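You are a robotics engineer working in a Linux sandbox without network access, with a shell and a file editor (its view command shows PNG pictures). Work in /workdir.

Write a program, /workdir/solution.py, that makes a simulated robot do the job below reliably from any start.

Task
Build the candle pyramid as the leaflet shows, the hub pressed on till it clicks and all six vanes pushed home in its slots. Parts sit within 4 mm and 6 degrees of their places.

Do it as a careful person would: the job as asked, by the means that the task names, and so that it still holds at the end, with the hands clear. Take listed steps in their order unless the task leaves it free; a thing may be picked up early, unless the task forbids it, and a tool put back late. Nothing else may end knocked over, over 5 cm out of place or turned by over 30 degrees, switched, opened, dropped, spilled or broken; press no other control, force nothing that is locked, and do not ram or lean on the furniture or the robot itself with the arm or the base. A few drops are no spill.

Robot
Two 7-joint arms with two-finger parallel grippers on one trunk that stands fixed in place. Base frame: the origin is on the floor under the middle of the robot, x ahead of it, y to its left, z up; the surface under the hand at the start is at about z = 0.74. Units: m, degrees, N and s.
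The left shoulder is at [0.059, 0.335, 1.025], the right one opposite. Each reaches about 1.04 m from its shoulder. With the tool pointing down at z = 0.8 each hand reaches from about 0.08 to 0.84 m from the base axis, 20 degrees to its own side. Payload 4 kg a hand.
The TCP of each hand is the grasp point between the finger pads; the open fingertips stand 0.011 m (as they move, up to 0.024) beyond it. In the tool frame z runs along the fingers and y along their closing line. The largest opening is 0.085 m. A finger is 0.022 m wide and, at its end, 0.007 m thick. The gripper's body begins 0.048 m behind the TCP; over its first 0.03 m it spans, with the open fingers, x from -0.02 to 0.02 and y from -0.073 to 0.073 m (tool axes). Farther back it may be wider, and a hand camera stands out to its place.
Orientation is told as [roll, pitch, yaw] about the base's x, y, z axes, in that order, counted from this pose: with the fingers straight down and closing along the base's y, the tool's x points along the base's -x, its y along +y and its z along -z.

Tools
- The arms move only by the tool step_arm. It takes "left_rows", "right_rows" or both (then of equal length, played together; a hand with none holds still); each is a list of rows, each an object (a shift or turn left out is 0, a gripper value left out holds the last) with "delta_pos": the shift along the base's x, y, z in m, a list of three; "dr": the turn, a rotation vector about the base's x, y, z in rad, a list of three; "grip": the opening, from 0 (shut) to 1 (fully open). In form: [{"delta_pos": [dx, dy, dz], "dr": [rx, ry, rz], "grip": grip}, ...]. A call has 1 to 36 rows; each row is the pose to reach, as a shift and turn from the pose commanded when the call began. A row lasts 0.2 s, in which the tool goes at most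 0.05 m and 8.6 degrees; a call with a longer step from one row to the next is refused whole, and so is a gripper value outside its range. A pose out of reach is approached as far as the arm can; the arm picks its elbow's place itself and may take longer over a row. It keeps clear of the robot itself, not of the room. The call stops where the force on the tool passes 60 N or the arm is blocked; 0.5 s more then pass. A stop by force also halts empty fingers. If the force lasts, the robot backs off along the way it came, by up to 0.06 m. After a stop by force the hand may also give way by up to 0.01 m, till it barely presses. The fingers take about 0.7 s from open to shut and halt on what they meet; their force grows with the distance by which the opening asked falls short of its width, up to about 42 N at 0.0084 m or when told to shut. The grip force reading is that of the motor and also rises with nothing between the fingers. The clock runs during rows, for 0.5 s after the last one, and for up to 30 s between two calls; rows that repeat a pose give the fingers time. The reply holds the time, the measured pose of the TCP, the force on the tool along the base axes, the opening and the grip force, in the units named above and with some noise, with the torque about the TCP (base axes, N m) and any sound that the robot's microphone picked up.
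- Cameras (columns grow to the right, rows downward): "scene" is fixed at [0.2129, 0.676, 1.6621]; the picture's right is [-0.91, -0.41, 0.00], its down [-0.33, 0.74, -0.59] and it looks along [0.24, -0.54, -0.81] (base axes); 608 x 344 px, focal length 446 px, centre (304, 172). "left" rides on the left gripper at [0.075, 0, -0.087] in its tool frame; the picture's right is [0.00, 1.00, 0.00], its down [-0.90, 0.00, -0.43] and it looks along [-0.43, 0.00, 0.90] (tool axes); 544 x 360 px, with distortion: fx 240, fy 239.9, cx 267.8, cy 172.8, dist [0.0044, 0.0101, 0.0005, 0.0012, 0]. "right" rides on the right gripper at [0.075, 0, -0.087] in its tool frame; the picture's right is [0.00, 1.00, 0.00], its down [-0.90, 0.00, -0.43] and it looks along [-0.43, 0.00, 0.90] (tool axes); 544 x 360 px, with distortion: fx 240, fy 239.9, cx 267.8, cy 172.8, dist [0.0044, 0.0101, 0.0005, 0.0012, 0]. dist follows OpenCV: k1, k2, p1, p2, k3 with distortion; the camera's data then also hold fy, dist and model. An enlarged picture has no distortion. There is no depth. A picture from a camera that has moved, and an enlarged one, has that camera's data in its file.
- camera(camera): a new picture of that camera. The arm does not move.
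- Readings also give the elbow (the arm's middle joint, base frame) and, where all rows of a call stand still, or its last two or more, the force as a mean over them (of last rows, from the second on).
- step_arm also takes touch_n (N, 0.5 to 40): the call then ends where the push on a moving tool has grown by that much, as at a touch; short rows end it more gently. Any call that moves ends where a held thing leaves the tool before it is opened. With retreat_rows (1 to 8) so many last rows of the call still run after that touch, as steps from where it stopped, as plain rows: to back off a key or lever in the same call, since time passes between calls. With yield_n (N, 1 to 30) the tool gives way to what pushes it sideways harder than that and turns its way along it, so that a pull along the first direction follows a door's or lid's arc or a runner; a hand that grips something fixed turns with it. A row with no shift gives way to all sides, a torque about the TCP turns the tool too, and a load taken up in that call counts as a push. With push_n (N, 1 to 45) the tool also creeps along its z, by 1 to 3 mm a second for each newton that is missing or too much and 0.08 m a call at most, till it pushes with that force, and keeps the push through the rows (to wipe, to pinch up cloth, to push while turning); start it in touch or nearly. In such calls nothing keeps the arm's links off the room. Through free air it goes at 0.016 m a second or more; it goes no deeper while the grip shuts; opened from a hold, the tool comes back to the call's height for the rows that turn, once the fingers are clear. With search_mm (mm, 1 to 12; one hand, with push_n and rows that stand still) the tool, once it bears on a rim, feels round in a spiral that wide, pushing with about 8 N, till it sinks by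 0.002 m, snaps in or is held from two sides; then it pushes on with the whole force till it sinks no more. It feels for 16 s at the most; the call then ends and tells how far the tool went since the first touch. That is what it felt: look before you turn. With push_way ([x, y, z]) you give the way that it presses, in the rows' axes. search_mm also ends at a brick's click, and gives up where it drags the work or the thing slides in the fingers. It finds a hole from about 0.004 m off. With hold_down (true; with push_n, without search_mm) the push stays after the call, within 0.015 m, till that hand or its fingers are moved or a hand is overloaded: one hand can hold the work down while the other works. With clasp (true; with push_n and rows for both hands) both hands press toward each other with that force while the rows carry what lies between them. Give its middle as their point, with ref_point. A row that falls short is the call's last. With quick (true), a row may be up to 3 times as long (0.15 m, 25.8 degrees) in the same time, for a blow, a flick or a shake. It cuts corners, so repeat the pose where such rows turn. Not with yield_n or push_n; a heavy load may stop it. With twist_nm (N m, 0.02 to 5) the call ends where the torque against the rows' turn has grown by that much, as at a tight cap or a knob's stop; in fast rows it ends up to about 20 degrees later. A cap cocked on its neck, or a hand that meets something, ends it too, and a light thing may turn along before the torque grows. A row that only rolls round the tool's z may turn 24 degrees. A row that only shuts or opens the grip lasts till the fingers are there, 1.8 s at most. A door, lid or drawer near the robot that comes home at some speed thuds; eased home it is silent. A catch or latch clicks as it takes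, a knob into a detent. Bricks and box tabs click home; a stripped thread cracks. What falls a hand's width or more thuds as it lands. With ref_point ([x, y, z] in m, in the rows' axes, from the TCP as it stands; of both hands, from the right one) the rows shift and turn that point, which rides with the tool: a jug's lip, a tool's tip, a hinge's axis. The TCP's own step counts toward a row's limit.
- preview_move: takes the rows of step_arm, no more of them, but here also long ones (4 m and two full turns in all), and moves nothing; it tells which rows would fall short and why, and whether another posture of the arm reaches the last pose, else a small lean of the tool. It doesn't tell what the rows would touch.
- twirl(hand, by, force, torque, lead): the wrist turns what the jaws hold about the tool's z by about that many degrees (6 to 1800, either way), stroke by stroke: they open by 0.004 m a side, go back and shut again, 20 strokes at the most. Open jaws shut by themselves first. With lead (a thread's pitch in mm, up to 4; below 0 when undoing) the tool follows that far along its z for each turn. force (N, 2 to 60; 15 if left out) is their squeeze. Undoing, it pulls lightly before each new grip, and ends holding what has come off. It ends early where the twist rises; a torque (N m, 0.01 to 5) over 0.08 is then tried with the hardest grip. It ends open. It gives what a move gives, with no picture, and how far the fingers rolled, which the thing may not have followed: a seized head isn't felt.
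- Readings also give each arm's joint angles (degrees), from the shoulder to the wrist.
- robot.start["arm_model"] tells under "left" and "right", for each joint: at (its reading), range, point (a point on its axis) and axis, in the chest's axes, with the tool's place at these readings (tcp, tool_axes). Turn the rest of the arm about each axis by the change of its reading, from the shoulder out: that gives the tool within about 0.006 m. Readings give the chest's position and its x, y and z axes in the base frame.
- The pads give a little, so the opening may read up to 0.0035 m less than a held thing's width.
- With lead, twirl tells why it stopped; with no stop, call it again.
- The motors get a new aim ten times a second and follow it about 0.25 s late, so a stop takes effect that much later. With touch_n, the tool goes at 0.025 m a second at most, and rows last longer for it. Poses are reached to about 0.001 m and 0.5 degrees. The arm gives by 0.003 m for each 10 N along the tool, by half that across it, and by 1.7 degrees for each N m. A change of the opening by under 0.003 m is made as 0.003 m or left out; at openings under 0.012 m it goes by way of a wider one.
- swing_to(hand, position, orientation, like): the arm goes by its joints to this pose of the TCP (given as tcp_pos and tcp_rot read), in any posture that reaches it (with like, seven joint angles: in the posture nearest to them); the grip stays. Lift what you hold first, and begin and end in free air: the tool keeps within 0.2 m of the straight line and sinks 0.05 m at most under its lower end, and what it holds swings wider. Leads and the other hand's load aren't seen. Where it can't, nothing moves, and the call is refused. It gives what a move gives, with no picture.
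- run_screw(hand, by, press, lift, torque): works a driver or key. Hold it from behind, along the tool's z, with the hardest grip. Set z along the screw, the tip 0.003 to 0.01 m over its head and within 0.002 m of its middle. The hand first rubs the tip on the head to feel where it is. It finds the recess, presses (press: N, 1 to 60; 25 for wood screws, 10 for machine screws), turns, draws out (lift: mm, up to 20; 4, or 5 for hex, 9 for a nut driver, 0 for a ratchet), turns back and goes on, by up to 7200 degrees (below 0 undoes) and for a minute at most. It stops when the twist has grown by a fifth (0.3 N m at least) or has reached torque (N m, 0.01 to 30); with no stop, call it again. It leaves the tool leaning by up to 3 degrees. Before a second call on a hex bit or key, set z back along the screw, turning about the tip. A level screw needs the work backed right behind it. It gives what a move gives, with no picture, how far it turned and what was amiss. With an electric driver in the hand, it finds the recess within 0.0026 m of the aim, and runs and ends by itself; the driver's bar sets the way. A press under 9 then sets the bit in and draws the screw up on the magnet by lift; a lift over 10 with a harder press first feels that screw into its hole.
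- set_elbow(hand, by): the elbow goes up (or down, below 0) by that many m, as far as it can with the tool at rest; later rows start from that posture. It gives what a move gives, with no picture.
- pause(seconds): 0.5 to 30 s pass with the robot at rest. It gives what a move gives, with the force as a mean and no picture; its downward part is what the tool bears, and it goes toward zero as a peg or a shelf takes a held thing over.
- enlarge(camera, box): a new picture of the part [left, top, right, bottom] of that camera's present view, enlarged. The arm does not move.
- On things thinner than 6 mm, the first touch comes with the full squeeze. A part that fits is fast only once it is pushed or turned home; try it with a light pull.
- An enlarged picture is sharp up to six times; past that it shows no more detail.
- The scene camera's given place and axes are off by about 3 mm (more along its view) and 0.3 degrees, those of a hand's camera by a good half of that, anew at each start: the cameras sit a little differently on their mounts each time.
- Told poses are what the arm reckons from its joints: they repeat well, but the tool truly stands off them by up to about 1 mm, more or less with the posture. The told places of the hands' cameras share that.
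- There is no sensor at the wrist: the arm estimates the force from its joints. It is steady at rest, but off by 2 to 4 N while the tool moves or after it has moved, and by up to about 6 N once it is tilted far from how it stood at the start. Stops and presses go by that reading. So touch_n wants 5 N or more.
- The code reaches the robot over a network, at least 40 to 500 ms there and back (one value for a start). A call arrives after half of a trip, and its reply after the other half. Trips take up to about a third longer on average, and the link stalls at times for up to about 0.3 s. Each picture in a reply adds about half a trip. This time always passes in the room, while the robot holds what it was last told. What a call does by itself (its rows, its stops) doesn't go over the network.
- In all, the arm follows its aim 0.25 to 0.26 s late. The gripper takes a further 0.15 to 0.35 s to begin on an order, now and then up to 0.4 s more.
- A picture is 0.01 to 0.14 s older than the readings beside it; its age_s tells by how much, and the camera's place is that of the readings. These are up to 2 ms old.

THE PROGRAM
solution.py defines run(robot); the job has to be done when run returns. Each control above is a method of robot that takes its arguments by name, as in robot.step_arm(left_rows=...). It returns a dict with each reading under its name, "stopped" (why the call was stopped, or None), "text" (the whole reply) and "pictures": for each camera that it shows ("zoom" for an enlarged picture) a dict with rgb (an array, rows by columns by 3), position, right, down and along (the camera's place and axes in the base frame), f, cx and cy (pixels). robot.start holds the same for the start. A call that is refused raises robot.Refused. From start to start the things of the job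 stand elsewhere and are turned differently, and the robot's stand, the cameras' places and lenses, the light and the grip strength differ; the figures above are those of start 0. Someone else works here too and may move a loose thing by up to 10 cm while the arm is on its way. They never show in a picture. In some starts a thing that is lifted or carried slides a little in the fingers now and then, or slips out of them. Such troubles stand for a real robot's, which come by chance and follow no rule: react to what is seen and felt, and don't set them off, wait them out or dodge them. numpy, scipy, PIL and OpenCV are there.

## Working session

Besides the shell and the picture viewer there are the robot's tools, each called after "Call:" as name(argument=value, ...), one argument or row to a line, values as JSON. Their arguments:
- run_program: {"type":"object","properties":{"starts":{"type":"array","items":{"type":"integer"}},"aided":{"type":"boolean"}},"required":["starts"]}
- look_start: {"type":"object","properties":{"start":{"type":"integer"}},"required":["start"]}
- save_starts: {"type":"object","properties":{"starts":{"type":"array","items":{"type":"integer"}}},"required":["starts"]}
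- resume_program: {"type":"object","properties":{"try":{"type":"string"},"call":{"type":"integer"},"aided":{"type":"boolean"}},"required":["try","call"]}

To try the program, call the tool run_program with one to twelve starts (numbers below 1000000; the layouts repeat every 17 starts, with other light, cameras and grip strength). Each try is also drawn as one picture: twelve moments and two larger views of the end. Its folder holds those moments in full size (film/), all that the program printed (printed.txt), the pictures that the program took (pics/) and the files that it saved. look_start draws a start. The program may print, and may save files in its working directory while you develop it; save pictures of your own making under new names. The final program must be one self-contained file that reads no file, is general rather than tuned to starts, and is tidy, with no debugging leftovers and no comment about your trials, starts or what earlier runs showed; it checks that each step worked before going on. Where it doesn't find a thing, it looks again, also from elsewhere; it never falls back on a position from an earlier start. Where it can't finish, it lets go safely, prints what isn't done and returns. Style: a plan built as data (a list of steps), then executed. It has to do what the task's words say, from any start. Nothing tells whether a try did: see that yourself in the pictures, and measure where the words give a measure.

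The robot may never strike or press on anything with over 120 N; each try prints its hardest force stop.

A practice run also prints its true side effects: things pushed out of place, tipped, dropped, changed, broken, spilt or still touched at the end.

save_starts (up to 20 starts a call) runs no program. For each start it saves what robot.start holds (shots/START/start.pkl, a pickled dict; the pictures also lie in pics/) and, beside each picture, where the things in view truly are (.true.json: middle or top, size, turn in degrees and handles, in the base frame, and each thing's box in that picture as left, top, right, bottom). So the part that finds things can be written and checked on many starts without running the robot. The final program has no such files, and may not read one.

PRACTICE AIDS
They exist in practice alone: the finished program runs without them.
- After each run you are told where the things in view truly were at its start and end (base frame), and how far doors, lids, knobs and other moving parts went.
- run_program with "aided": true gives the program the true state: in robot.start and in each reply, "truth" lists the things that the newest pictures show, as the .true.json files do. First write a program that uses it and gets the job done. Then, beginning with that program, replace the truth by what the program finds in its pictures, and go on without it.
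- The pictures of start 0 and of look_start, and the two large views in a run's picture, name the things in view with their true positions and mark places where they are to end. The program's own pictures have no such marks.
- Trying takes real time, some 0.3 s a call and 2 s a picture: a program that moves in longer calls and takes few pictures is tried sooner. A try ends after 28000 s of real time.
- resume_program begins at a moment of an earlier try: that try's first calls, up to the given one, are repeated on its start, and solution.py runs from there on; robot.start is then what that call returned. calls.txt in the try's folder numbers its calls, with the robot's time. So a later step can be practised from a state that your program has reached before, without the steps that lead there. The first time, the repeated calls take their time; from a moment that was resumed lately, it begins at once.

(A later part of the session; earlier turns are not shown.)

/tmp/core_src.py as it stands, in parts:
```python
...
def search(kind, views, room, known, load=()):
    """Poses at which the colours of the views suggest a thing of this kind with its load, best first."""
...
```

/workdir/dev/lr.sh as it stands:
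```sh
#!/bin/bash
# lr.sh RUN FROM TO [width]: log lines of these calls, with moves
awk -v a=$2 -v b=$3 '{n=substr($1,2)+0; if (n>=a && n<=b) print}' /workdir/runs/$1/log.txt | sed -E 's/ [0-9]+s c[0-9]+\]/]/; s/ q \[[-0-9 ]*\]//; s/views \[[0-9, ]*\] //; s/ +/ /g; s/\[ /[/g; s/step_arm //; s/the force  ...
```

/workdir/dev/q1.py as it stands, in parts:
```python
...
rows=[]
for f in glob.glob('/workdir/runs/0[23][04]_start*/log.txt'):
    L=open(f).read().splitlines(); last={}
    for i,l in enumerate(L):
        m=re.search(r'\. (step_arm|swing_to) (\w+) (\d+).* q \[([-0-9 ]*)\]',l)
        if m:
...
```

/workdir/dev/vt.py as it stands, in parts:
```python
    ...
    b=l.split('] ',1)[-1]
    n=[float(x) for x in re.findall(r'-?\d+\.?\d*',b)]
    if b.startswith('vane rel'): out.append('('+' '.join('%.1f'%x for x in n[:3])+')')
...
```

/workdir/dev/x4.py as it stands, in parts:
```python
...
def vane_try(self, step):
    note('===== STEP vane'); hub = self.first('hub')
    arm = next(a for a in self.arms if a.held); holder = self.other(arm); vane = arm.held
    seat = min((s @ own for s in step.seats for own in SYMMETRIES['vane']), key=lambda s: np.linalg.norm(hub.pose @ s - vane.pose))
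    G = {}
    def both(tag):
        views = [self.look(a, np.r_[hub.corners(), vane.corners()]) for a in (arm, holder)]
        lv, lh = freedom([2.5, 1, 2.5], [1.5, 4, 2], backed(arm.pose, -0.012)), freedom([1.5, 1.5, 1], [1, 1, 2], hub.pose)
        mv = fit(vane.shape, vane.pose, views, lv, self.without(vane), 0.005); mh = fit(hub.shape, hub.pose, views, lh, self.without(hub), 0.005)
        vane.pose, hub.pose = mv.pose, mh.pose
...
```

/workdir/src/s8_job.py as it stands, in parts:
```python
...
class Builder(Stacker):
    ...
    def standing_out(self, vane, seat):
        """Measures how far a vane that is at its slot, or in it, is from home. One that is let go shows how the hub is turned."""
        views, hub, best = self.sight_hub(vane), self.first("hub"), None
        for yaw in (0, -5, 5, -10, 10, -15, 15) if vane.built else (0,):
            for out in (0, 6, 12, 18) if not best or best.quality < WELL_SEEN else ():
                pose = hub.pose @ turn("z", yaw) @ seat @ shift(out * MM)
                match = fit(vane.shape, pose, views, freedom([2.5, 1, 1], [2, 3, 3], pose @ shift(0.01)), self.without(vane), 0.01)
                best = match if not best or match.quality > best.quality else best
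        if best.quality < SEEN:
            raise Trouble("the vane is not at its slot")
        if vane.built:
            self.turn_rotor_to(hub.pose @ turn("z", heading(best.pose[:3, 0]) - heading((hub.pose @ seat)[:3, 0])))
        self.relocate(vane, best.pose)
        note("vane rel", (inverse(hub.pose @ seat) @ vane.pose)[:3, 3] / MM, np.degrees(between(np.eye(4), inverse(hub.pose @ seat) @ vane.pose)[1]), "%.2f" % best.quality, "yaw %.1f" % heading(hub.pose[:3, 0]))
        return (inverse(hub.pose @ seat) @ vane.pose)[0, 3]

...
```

View /workdir/pics/m.png

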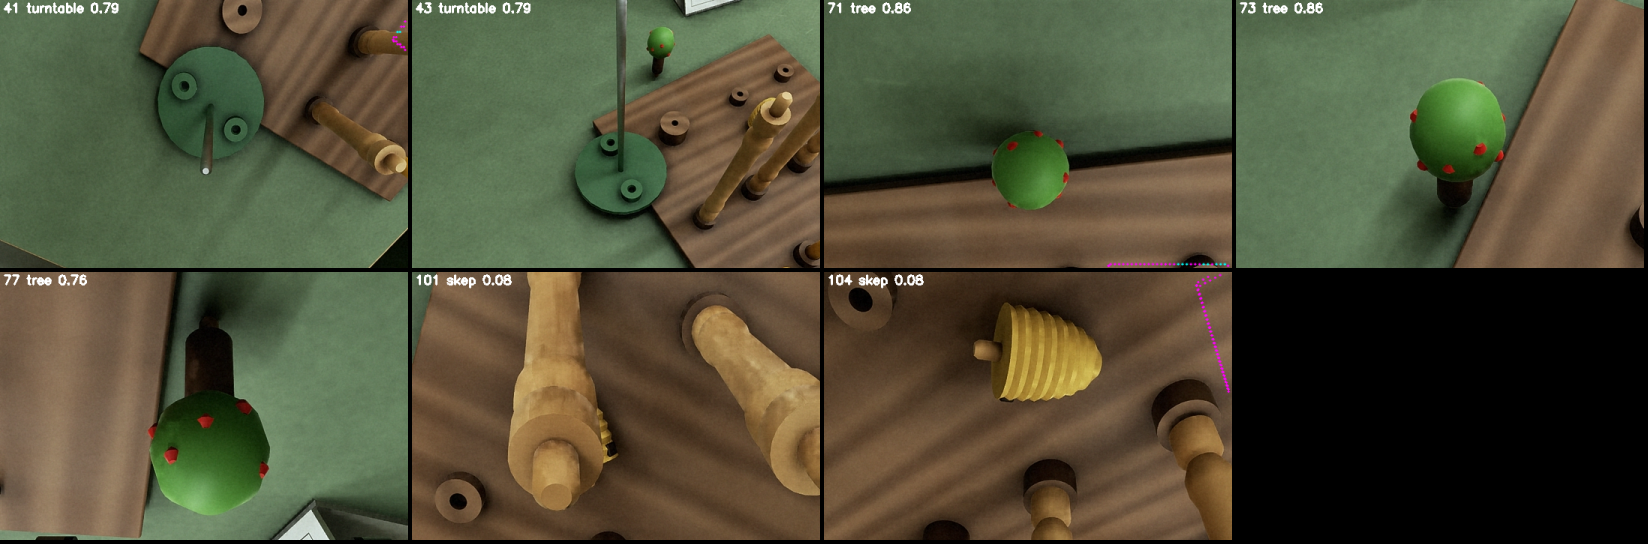

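```bash
cd /workdir; for a in "49 888 891" "50 891 894" "51 972 975" "48 872 880"; do set -- $a; awk -v a=$2 -v b=$3 '{n=substr($1,2)+0; if (n>=a && n<=b) print}' runs/031_start$1/log.txt | grep -v "fit \|audit" | sed -E 's/ +/ /g; s/step_arm //' | cut -c1-150; echo; done; cat > dev/vs.py <<'E'
"""vs.py RUN..: per vane: left after the gripped push, then after each finger push (max force, jump)"""
import re,sys,glob
for d in [x for r in sys.argv[1:] for x in sorted(glob.glob(f'/workdir/runs/{r}*'))]:
    out=[];stage=None;f=0;side=0;last=None;jump=0
    for l in open(d+'/log.txt'):
        b=l.split('] ',1)[-1]; n=[float(x) for x in re.findall(r'-?\d+\.?\d*',b)]
        if 'STEP vane' in b: out.append('|'); tries=0
        if b.startswith('TRY'): out.append('t')
        if b.startswith('press'):
            if last and last[1]>8 and last[0]-n[0]>4.5: jump=1
            last=n; f=max(f,n[1]); side=max(side,n[2])
        if b.startswith('vane rel'):
            out.append('%.1f(%.0f%s)'%(n[0],f,'J'*jump)); f=side=jump=0; last=None
    print(d[-12:],re.sub(r't (\d\d\.\d\(\d+\) )?',lambda m:'t'+('x' if m[1] and m[1]>'12.9' else ''),' '.join(out)))
E
python3 dev/vs.py 031
```

```text
[889 1416s c81] . right 21 [0.3628, -0.0634, 1.0701] [4.3, 51.0, -146.0] F [-0.1, 0.8, 0.5] w 0.0 q [-30 -31 -53 134 -66 24 54] 
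[890 1422s c81] . right 21 [0.2931, 0.002, 1.0713] [5.4, 63.3, -167.2] F [-2.4, 1.8, -0.1] w 0.0 q [-28 -57 -74 123 -15 28 -42] 
[890 1422s c81] TROUBLE the right hand did not get through: None | in play < look_from < peer < look_over < work < run < run < <mo

[892 1483s c108] . right 21 [0.3732, -0.0218, 1.0729] [4.6, 51.8, -147.7] F [0.7, -1.4, -2.2] w 0.0 q [-35 -31 -66 129 -59 19 39] 
[893 1490s c108] . right 21 [0.3083, 0.0384, 1.0739] [4.7, 63.2, -168.0] F [0.7, -1.6, -3.3] w 0.0 q [ -37 -32 -106 117 48 38 -104] 
[893 1490s c108] TROUBLE the right hand did not get through: None | in play < look_from < peer < look_over < work < run < run < <mo

[972 1679s c143] . right 21 [0.3709, -0.0802, 0.9864] [-13.2, 30.4, -119.3] F [3.5, -0.3, 1.3] w 0.0 q [ -1 9 -19 119 -40 46 74] 
[973 1684s c143] . right 21 [0.2448, 0.005, 1.0248] [1.4, 33.4, -160.5] F [1.5, -0.9, 1.6] w 0.0 q [ 30 7 -59 117 46 57 -95] 
[974 1686s c143] . right 10 [0.217, 0.0231, 1.0339] [1.8, 39.5, -170.4] F [-0.2, 0.0, 0.5] w 0.0 q [ 51 17 -56 112 54 77 -120] 
[974 1686s c143] TROUBLE the right hand did not get through: None | in play < look_from < peer < look_over < work < run < run < <mo

[872 1415s c81] . left 1 0.32705882352941174 [0.5169, -0.03, 0.9966] [0.6, -11.7, -7.1] F [2.2, 2.2, 5.5] w 0.0273 q [ 33 34 -17 72 18 68 135] 
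[873 1417s c81] . left 6 [0.5023, -0.0287, 1.0624] [0.8, -11.6, -7.1] F [1.1, 1.9, 0.8] w 0.0276 q [ 33 31 -18 65 18 78 136] 
[874 1422s c81] . left 19 [0.4537, 0.4724, 1.1758] [0.0, 0.2, 120.3] F [1.8, 1.5, 0.9] w 0.0276 q [ -9 15 16 66 -4 100 84] 
[875 1423s c81] . right 1 0.4235294117647059 [0.5106, -0.1824, 0.9735] [-46.8, 11.6, -111.3] F [0.4, 0.5, -1.2] w 0.036 q [-12 60 -41 50 -2 109 52] 
[875 1423s c82] TROUBLE the right hand finds no free way | in travel < take_knob < line_up < work < run < run < <module> <
[875 1423s c82] RECOVER False
[876 1425s c82] . left 1 0.44235294117647056 [0.4538, 0.4717, 1.1759] [-0.1, 0.2, 120.1] F [1.9, 1.6, 1.2] w 0.0374 q [ -9 15 16 66 -4 100 84] 
[877 1426s c82] . right 1 0.5411764705882353 [0.5106, -0.1824, 0.9735] [-46.8, 11.6, -111.3] F [0.4, 0.5, -1.2] w 0.0458 q [-12 60 -41 50 -2 109 52] 
[878 1429s c82] . right 10 [0.4537, -0.473, 1.176] [-0.2, 0.0, -120.2] F [-1.1, -0.8, 0.0] w 0.0458 q [-44 19 -38 64 12 101 70] 
[879 1432s c82] . swing_to right 0 {'hand': 'right'} [0.4548, -0.472, 1.1764] [-0.2, 0.1, -120.1] F [0.0, -2.1, -0.8] w 0.0458 q [-21 15 -1 65 0 100 8
[880 1433s c82] . right 1 0.4235294117647059 [0.4548, -0.472, 1.1763] [-0.2, 0.1, -120.1] F [0.1, -2.0, -0.9] w 0.036 q [-21 15 -1 65 0 100 80] 

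/031_start42 | tx5.1(13J) 4.3(30) 2.7(35) 2.7(42) 0.3(39) | t9.4(7) 3.5(31) 1.2(36) | | | | | | |
/031_start45 | t6.3(10J) 5.2(31) 4.2(38) 2.7(44) -0.3(40) | tx9.2(11J) 2.4(31) 1.5(38) | t9.9(5) 3.3(32) 2.1(36) 1.9(0) -0.2(37) | tx7.1(13J) 5.6(31) 4.9(34) 3.3(42) -0.1(37) | tx14.6(19) tx5.2(18J) 4.2(31) 2.6(34) -0.2(39) | t0.0(27J) -0.6(2)
/031_start46 | tx7.1(12J) -1.0(20J) -1.0(33) | t8.8(9J) -0.5(20J) -0.6(2) | t7.2(4) -1.1(20J) 1.1(2) | t7.8(9J) 0.6(20J) 2.4(1) -1.5(33) | t7.3(10J) -1.2(18J) -1.1(28) | tx5.6(13J) 2.2(18) 1.2(27)
/031_start47 | t6.9(8) 2.3(21) -0.1(31) | t9.4(10J) 6.2(20) 2.0(33) -0.1(32) | | | | | | |
/031_start48 | tx8.6(7) -0.4(20J) -0.2(33) | t5.3(9J) 1.7(18J) 0.3(34) | t6.7(10J) -0.1(19J) -0.3(33) | tx6.4(13J) -0.2(19J) -0.4(36) | t7.6(8) 3.0(20J) 1.6(33) -0.4(40) | tx10.0(9) -0.3(21J) -0.6(37)
/031_start49 | t9.3(10) 2.9(20) 2.1(37) 2.2(43) -0.0(38) | t0.4(21) 0.7(35) | t1.4(20) -0.1(34) | t9.3(8) 0.4(19) -0.0(34) | t0.2(19) 0.0(33) | t8.6(7) 0.4(19) 0.1(33)
/031_start50 | t0.8(19J) -0.4(37) | t8.7(8) 3.7(19) 2.7(35) 0.3(38) | tx7.2(12J) 0.8(18J) 0.6(34) | t9.1(9J) -0.0(21J) 0.1(33) | t0.3(18J) -0.0(32) | t9.2(8J) 0.1(21) 0.2(32)
/031_start51 | t8.6(4) 0.1(19J) 0.1(34) | t9.5(5) -0.3(22J) 0.2(34) | t9.5(11) 0.2(21) 0.2(34) | t8.1(6) 0.0(23) -0.1(34) | t9.1(5) 2.4(22J) -0.1(34) | t9.9(6) 0.2(22J) 0.2(34)
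```

```bash
cd /workdir; grep -n "vane rel" runs/031_start46/log.txt | sed -E 's/ +/ /g' | cut -c1-110 | sed -n 4,16p; n=$(grep "vane rel" runs/031_start46/log.txt | sed -n 9p | cut -d' ' -f1 | tr -d '['); m=$(grep "vane rel" runs/031_start46/log.txt | sed -n 10p | cut -d' ' -f1 | tr -d '['); dev/lr.sh 031_start46 $n $m 140 | grep -v "fit \|\. left"
```

```text
610:[429 784s c88] vane rel [-1.03 0.43 0.49] [-0.25 -0.24 0.24] 0.64 yaw 24.9
678:[477 856s c90] vane rel [8.78 0.38 0.02] [ 0.41 -0.48 -1.41] 0.67 yaw -35.2
711:[489 869s c90] vane rel [-0.45 0.31 0.86] [-0.06 -0.98 0.98] 0.58 yaw -34.8
751:[501 882s c91] vane rel [-0.55 -0.72 0.51] [ 1.43 -0.7 0.72] 0.62 yaw -25.4
818:[551 955s c93] vane rel [7.25 0.1 0.25] [ 0.15 -1.03 -0.39] 0.65 yaw -100.2
854:[564 969s c93] vane rel [-1.07 0.39 0.64] [-0.2 -0.35 0.34] 0.63 yaw -100.6
895:[577 984s c94] vane rel [ 1.05 -0.22 1.19] [ 0.97 -0.38 0.39] 0.61 yaw -90.7
962:[624 1055s c96] vane rel [7.77 0.38 0.25] [ 0.63 -0.04 -1.1 ] 0.65 yaw -150.9
998:[637 1069s c96] vane rel [0.62 0.58 0.49] [-0.34 -0.35 0.34] 0.67 yaw -151.7
1042:[651 1084s c97] vane rel [ 2.39 -0.19 1.08] [ 1.48 -0.15 0.15] 0.66 yaw -141.0
1098:[673 1113s c98] vane rel [-1.47 0.85 0.45] [ 1.46 -0.33 0.33] 0.71 yaw -142.5
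1181:[736 1197s c100] vane rel [7.32 0.46 0.74] [ 0.46 0.76 -1.33] 0.63 yaw 142.5
1214:[748 1211s c101] vane rel [-1.2 0.49 0.08] [-0.55 -0.77 0.76] 0.60 yaw 142.9
[564] vane rel [-1.07 0.39 0.64] [-0.2 -0.35 0.34] 0.63 yaw -100.6
[565] . right 1 0.0 [0.377 -0.0261 0.9726] [-49.4 19.4 177.2] F [1.9 -0.3 -0.9] w 0.0 
[566] . right 9 [0.3918 -0.0218 0.9731] [-46.4 9.3 -170.0] F [1.2 -0.8 -1.6] w 0.0 
[566] press 20.9 mm 0.0 N side 0.0 hub [-0.6 -0.7 -0. ] down 14
[567] . right 2 [0.3943 -0.021 0.9732] [-46.4 9.3 -170.0] F [1.1 -0.8 -1.9] w 0.0 
[567] press 18.8 mm 0.1 N side 0.3 hub [-0.1 -0.7 -0. ] down 14
[568] . right 2 [0.3964 -0.0203 0.9723] [-46.3 9.3 -170.0] F [-1.2 -0.1 -1.4] w 0.0 
[568] press 17.2 mm 2.0 N side 1.5 hub [0.1 0.6 -0. ] down 13
[569] . right 2 [0.4003 -0.0185 0.9731] [-46.6 9.0 -169.7] F [0.9 -0.1 -1.4] w 0.0 
[569] press 12.5 mm 0.1 N side 0.8 hub [-0.3 0.5 -0. ] down 13
[570] . right 2 [0.4026 -0.016 0.9729] [-46.4 9.3 -170.1] F [1.7 -0.6 -0.9] w 0.0 
[570] press 9.2 mm -0.5 N side 0.7 hub [-0.5 0.3 -0. ] down 13
[571] . right 2 [0.4054 -0.0159 0.9722] [-46.3 9.4 -170.1] F [1.3 -0.9 -0.2] w 0.0 
[571] press 6.6 mm -0.1 N side 1.4 hub [-0.5 0.3 -0. ] down 14
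[572] . right 2 [0.4086 -0.015 0.972] [-46.3 9.4 -170.1] F [1.4 -0.6 -0.4] w 0.0 
[572] press 3.2 mm -0.3 N side 1.2 hub [-0.5 0.3 -0. ] down 14
[573] . right 2 [0.4113 -0.0139 0.9724] [-46.6 9.0 -169.7] F [1.5 -0.3 -0.6] w 0.0 
[573] press 0.3 mm -0.4 N side 1.1 hub [-0.5 0.2 -0. ] down 13
[573] eased [0.3 0.5 1. ] [1.9 -0.4 13.5] [-0.5 0.2 -2.6]
[575] . right 3 [0.3918 -0.0209 0.9717] [-46.6 9.0 -169.7] F [0.3 -1.3 -1.5] w 0.0 
[577] vane rel [1.05 -0.22 1.19] [0.97 -0.38 0.39] 0.61 yaw -90.7
```

```bash
cd /workdir; cat > dev/vf.py <<'E'
"""vf.py RUN..: side forces on the pusher (tangential, up) at the hardest moment of each press"""
import re,sys,glob,numpy as np
for d in [x for r in sys.argv[1:] for x in sorted(glob.glob(f'/workdir/runs/{r}*'))]:
    out=[];F={};P={};W={};best=None;calm=None;side='right';prev=None
    for l in open(d+'/log.txt'):
        b=l.split('] ',1)[-1]
        if 'GRASP' in b: side=b.split()[1]
        m=re.search(r'step_arm (\w+) .*?\[([-0-9., ]+)\] \[.*?\] F \[(.*?)\] w ([\d.]+)',b)
        if m: P[m[1]]=np.array(eval(m[2]));F[m[1]]=np.array(eval(m[3]));W[m[1]]=float(m[4])
        if 'STEP vane' in b: out.append('\n ')
        if b.startswith('press'):
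            n=[float(x) for x in re.findall(r'-?\d+\.?\d*',b)]
            if calm is None: calm=F[side]; best=(0,)
            if n[1]>best[0]:
                o='left' if side=='right' else 'right'
                w=(P[o]-P[side])*[1,1,0]; w/=np.linalg.norm(w); f=F[side]-calm; t=np.cross([0,0,1],w)
                tn=np.sqrt(max(n[2]**2-f[2]**2,0))
                best=(n[1],tn,f[2],W[side]<0.001)
        if b.startswith('vane rel'):
            x=float(re.findall(r'-?\d+\.?\d*',b)[0])
            if best and best[0]>16: out.append('%s%.0f,t%.0f,z%+.0f->%.1f'%('F' if best[3] else 'g',*best[:3],x))
            best=calm=None
    print(d[-11:],' '.join(out))
E
python3 dev/vf.py 031_start45 031_start42 031_start49 031_start50 031_start48 031_start47 | grep -v "^ *$"
```

```text
031_start45 
  g31,t3,z+4->5.2 F38,t6,z+12->4.2 F44,t4,z+10->2.7 F40,t4,z-1->-0.3 
  g31,t2,z+5->2.4 F38,t0,z+8->1.5 
  g32,t2,z+4->3.3 F36,t2,z+9->2.1 F37,t3,z+3->-0.2 
  g31,t1,z+1->5.6 F34,t3,z+4->4.9 F42,t2,z+2->3.3 F37,t1,z-0->-0.1 
  g19,t3,z+2->14.6 g18,t5,z+1->5.2 g31,t4,z+4->4.2 F34,t2,z+2->2.6 F39,t2,z+3->-0.2 
  g27,t2,z+0->0.0
031_start42 
  g30,t3,z+5->4.3 F35,t2,z+6->2.7 F42,t3,z+9->2.7 F39,t3,z+5->0.3 
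  g31,t2,z+7->3.5 F36,t1,z+6->1.2 
031_start49 
  g20,t1,z+1->2.9 F37,t2,z+6->2.1 F43,t2,z+2->2.2 F38,t2,z-2->-0.0 
  g21,t4,z-1->0.4 F35,t2,z-2->0.7 
  g20,t2,z-1->1.4 F34,t1,z+1->-0.1 
  g19,t1,z-1->0.4 F34,t1,z-1->-0.0 
  g19,t1,z+0->0.2 F33,t2,z-0->0.0 
  g19,t0,z+3->0.4 F33,t2,z-1->0.1
031_start50 
  g19,t0,z-0->0.8 F37,t0,z+3->-0.4 
  g19,t1,z+0->3.7 F35,t2,z+2->2.7 F38,t2,z+0->0.3 
  g18,t2,z-0->0.8 F34,t0,z+4->0.6 
  g21,t1,z+1->-0.0 F33,t2,z-1->0.1 
  g18,t0,z+1->0.3 F32,t1,z-1->-0.0 
  g21,t3,z-2->0.1 F32,t1,z-2->0.2
031_start48 
  g20,t1,z+3->-0.4 F33,t2,z-1->-0.2 
  g18,t2,z+3->1.7 F34,t0,z+6->0.3 
  g19,t1,z-0->-0.1 F33,t0,z+6->-0.3 
  g19,t0,z+2->-0.2 F36,t1,z-1->-0.4 
  g20,t2,z+1->3.0 F33,t0,z+7->1.6 F40,t1,z+3->-0.4 
  g21,t2,z+2->-0.3 F37,t0,z+11->-0.6
031_start47 
  g21,t2,z+2->2.3 F31,t2,z+7->-0.1 
  g20,t2,z+2->6.2 F33,t4,z+9->2.0 F32,t3,z+8->-0.1 
```

```bash
cd /workdir; wc -l src/*.py; ls runs | tail -10
```

```text
   294 src/s1_geometry.py
   125 src/s2_shapes.py
   224 src/s3_fit.py
   208 src/s4_search.py
   256 src/s5_arms.py
   314 src/s6_cell.py
   280 src/s7_plan.py
   568 src/s8_job.py
  2269 total
fake_starts45
fake_starts46
fake_starts47
fake_starts48
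fake_starts49
fake_starts50
fake_starts51
fake_starts61
fake_starts62
fake_starts63
```

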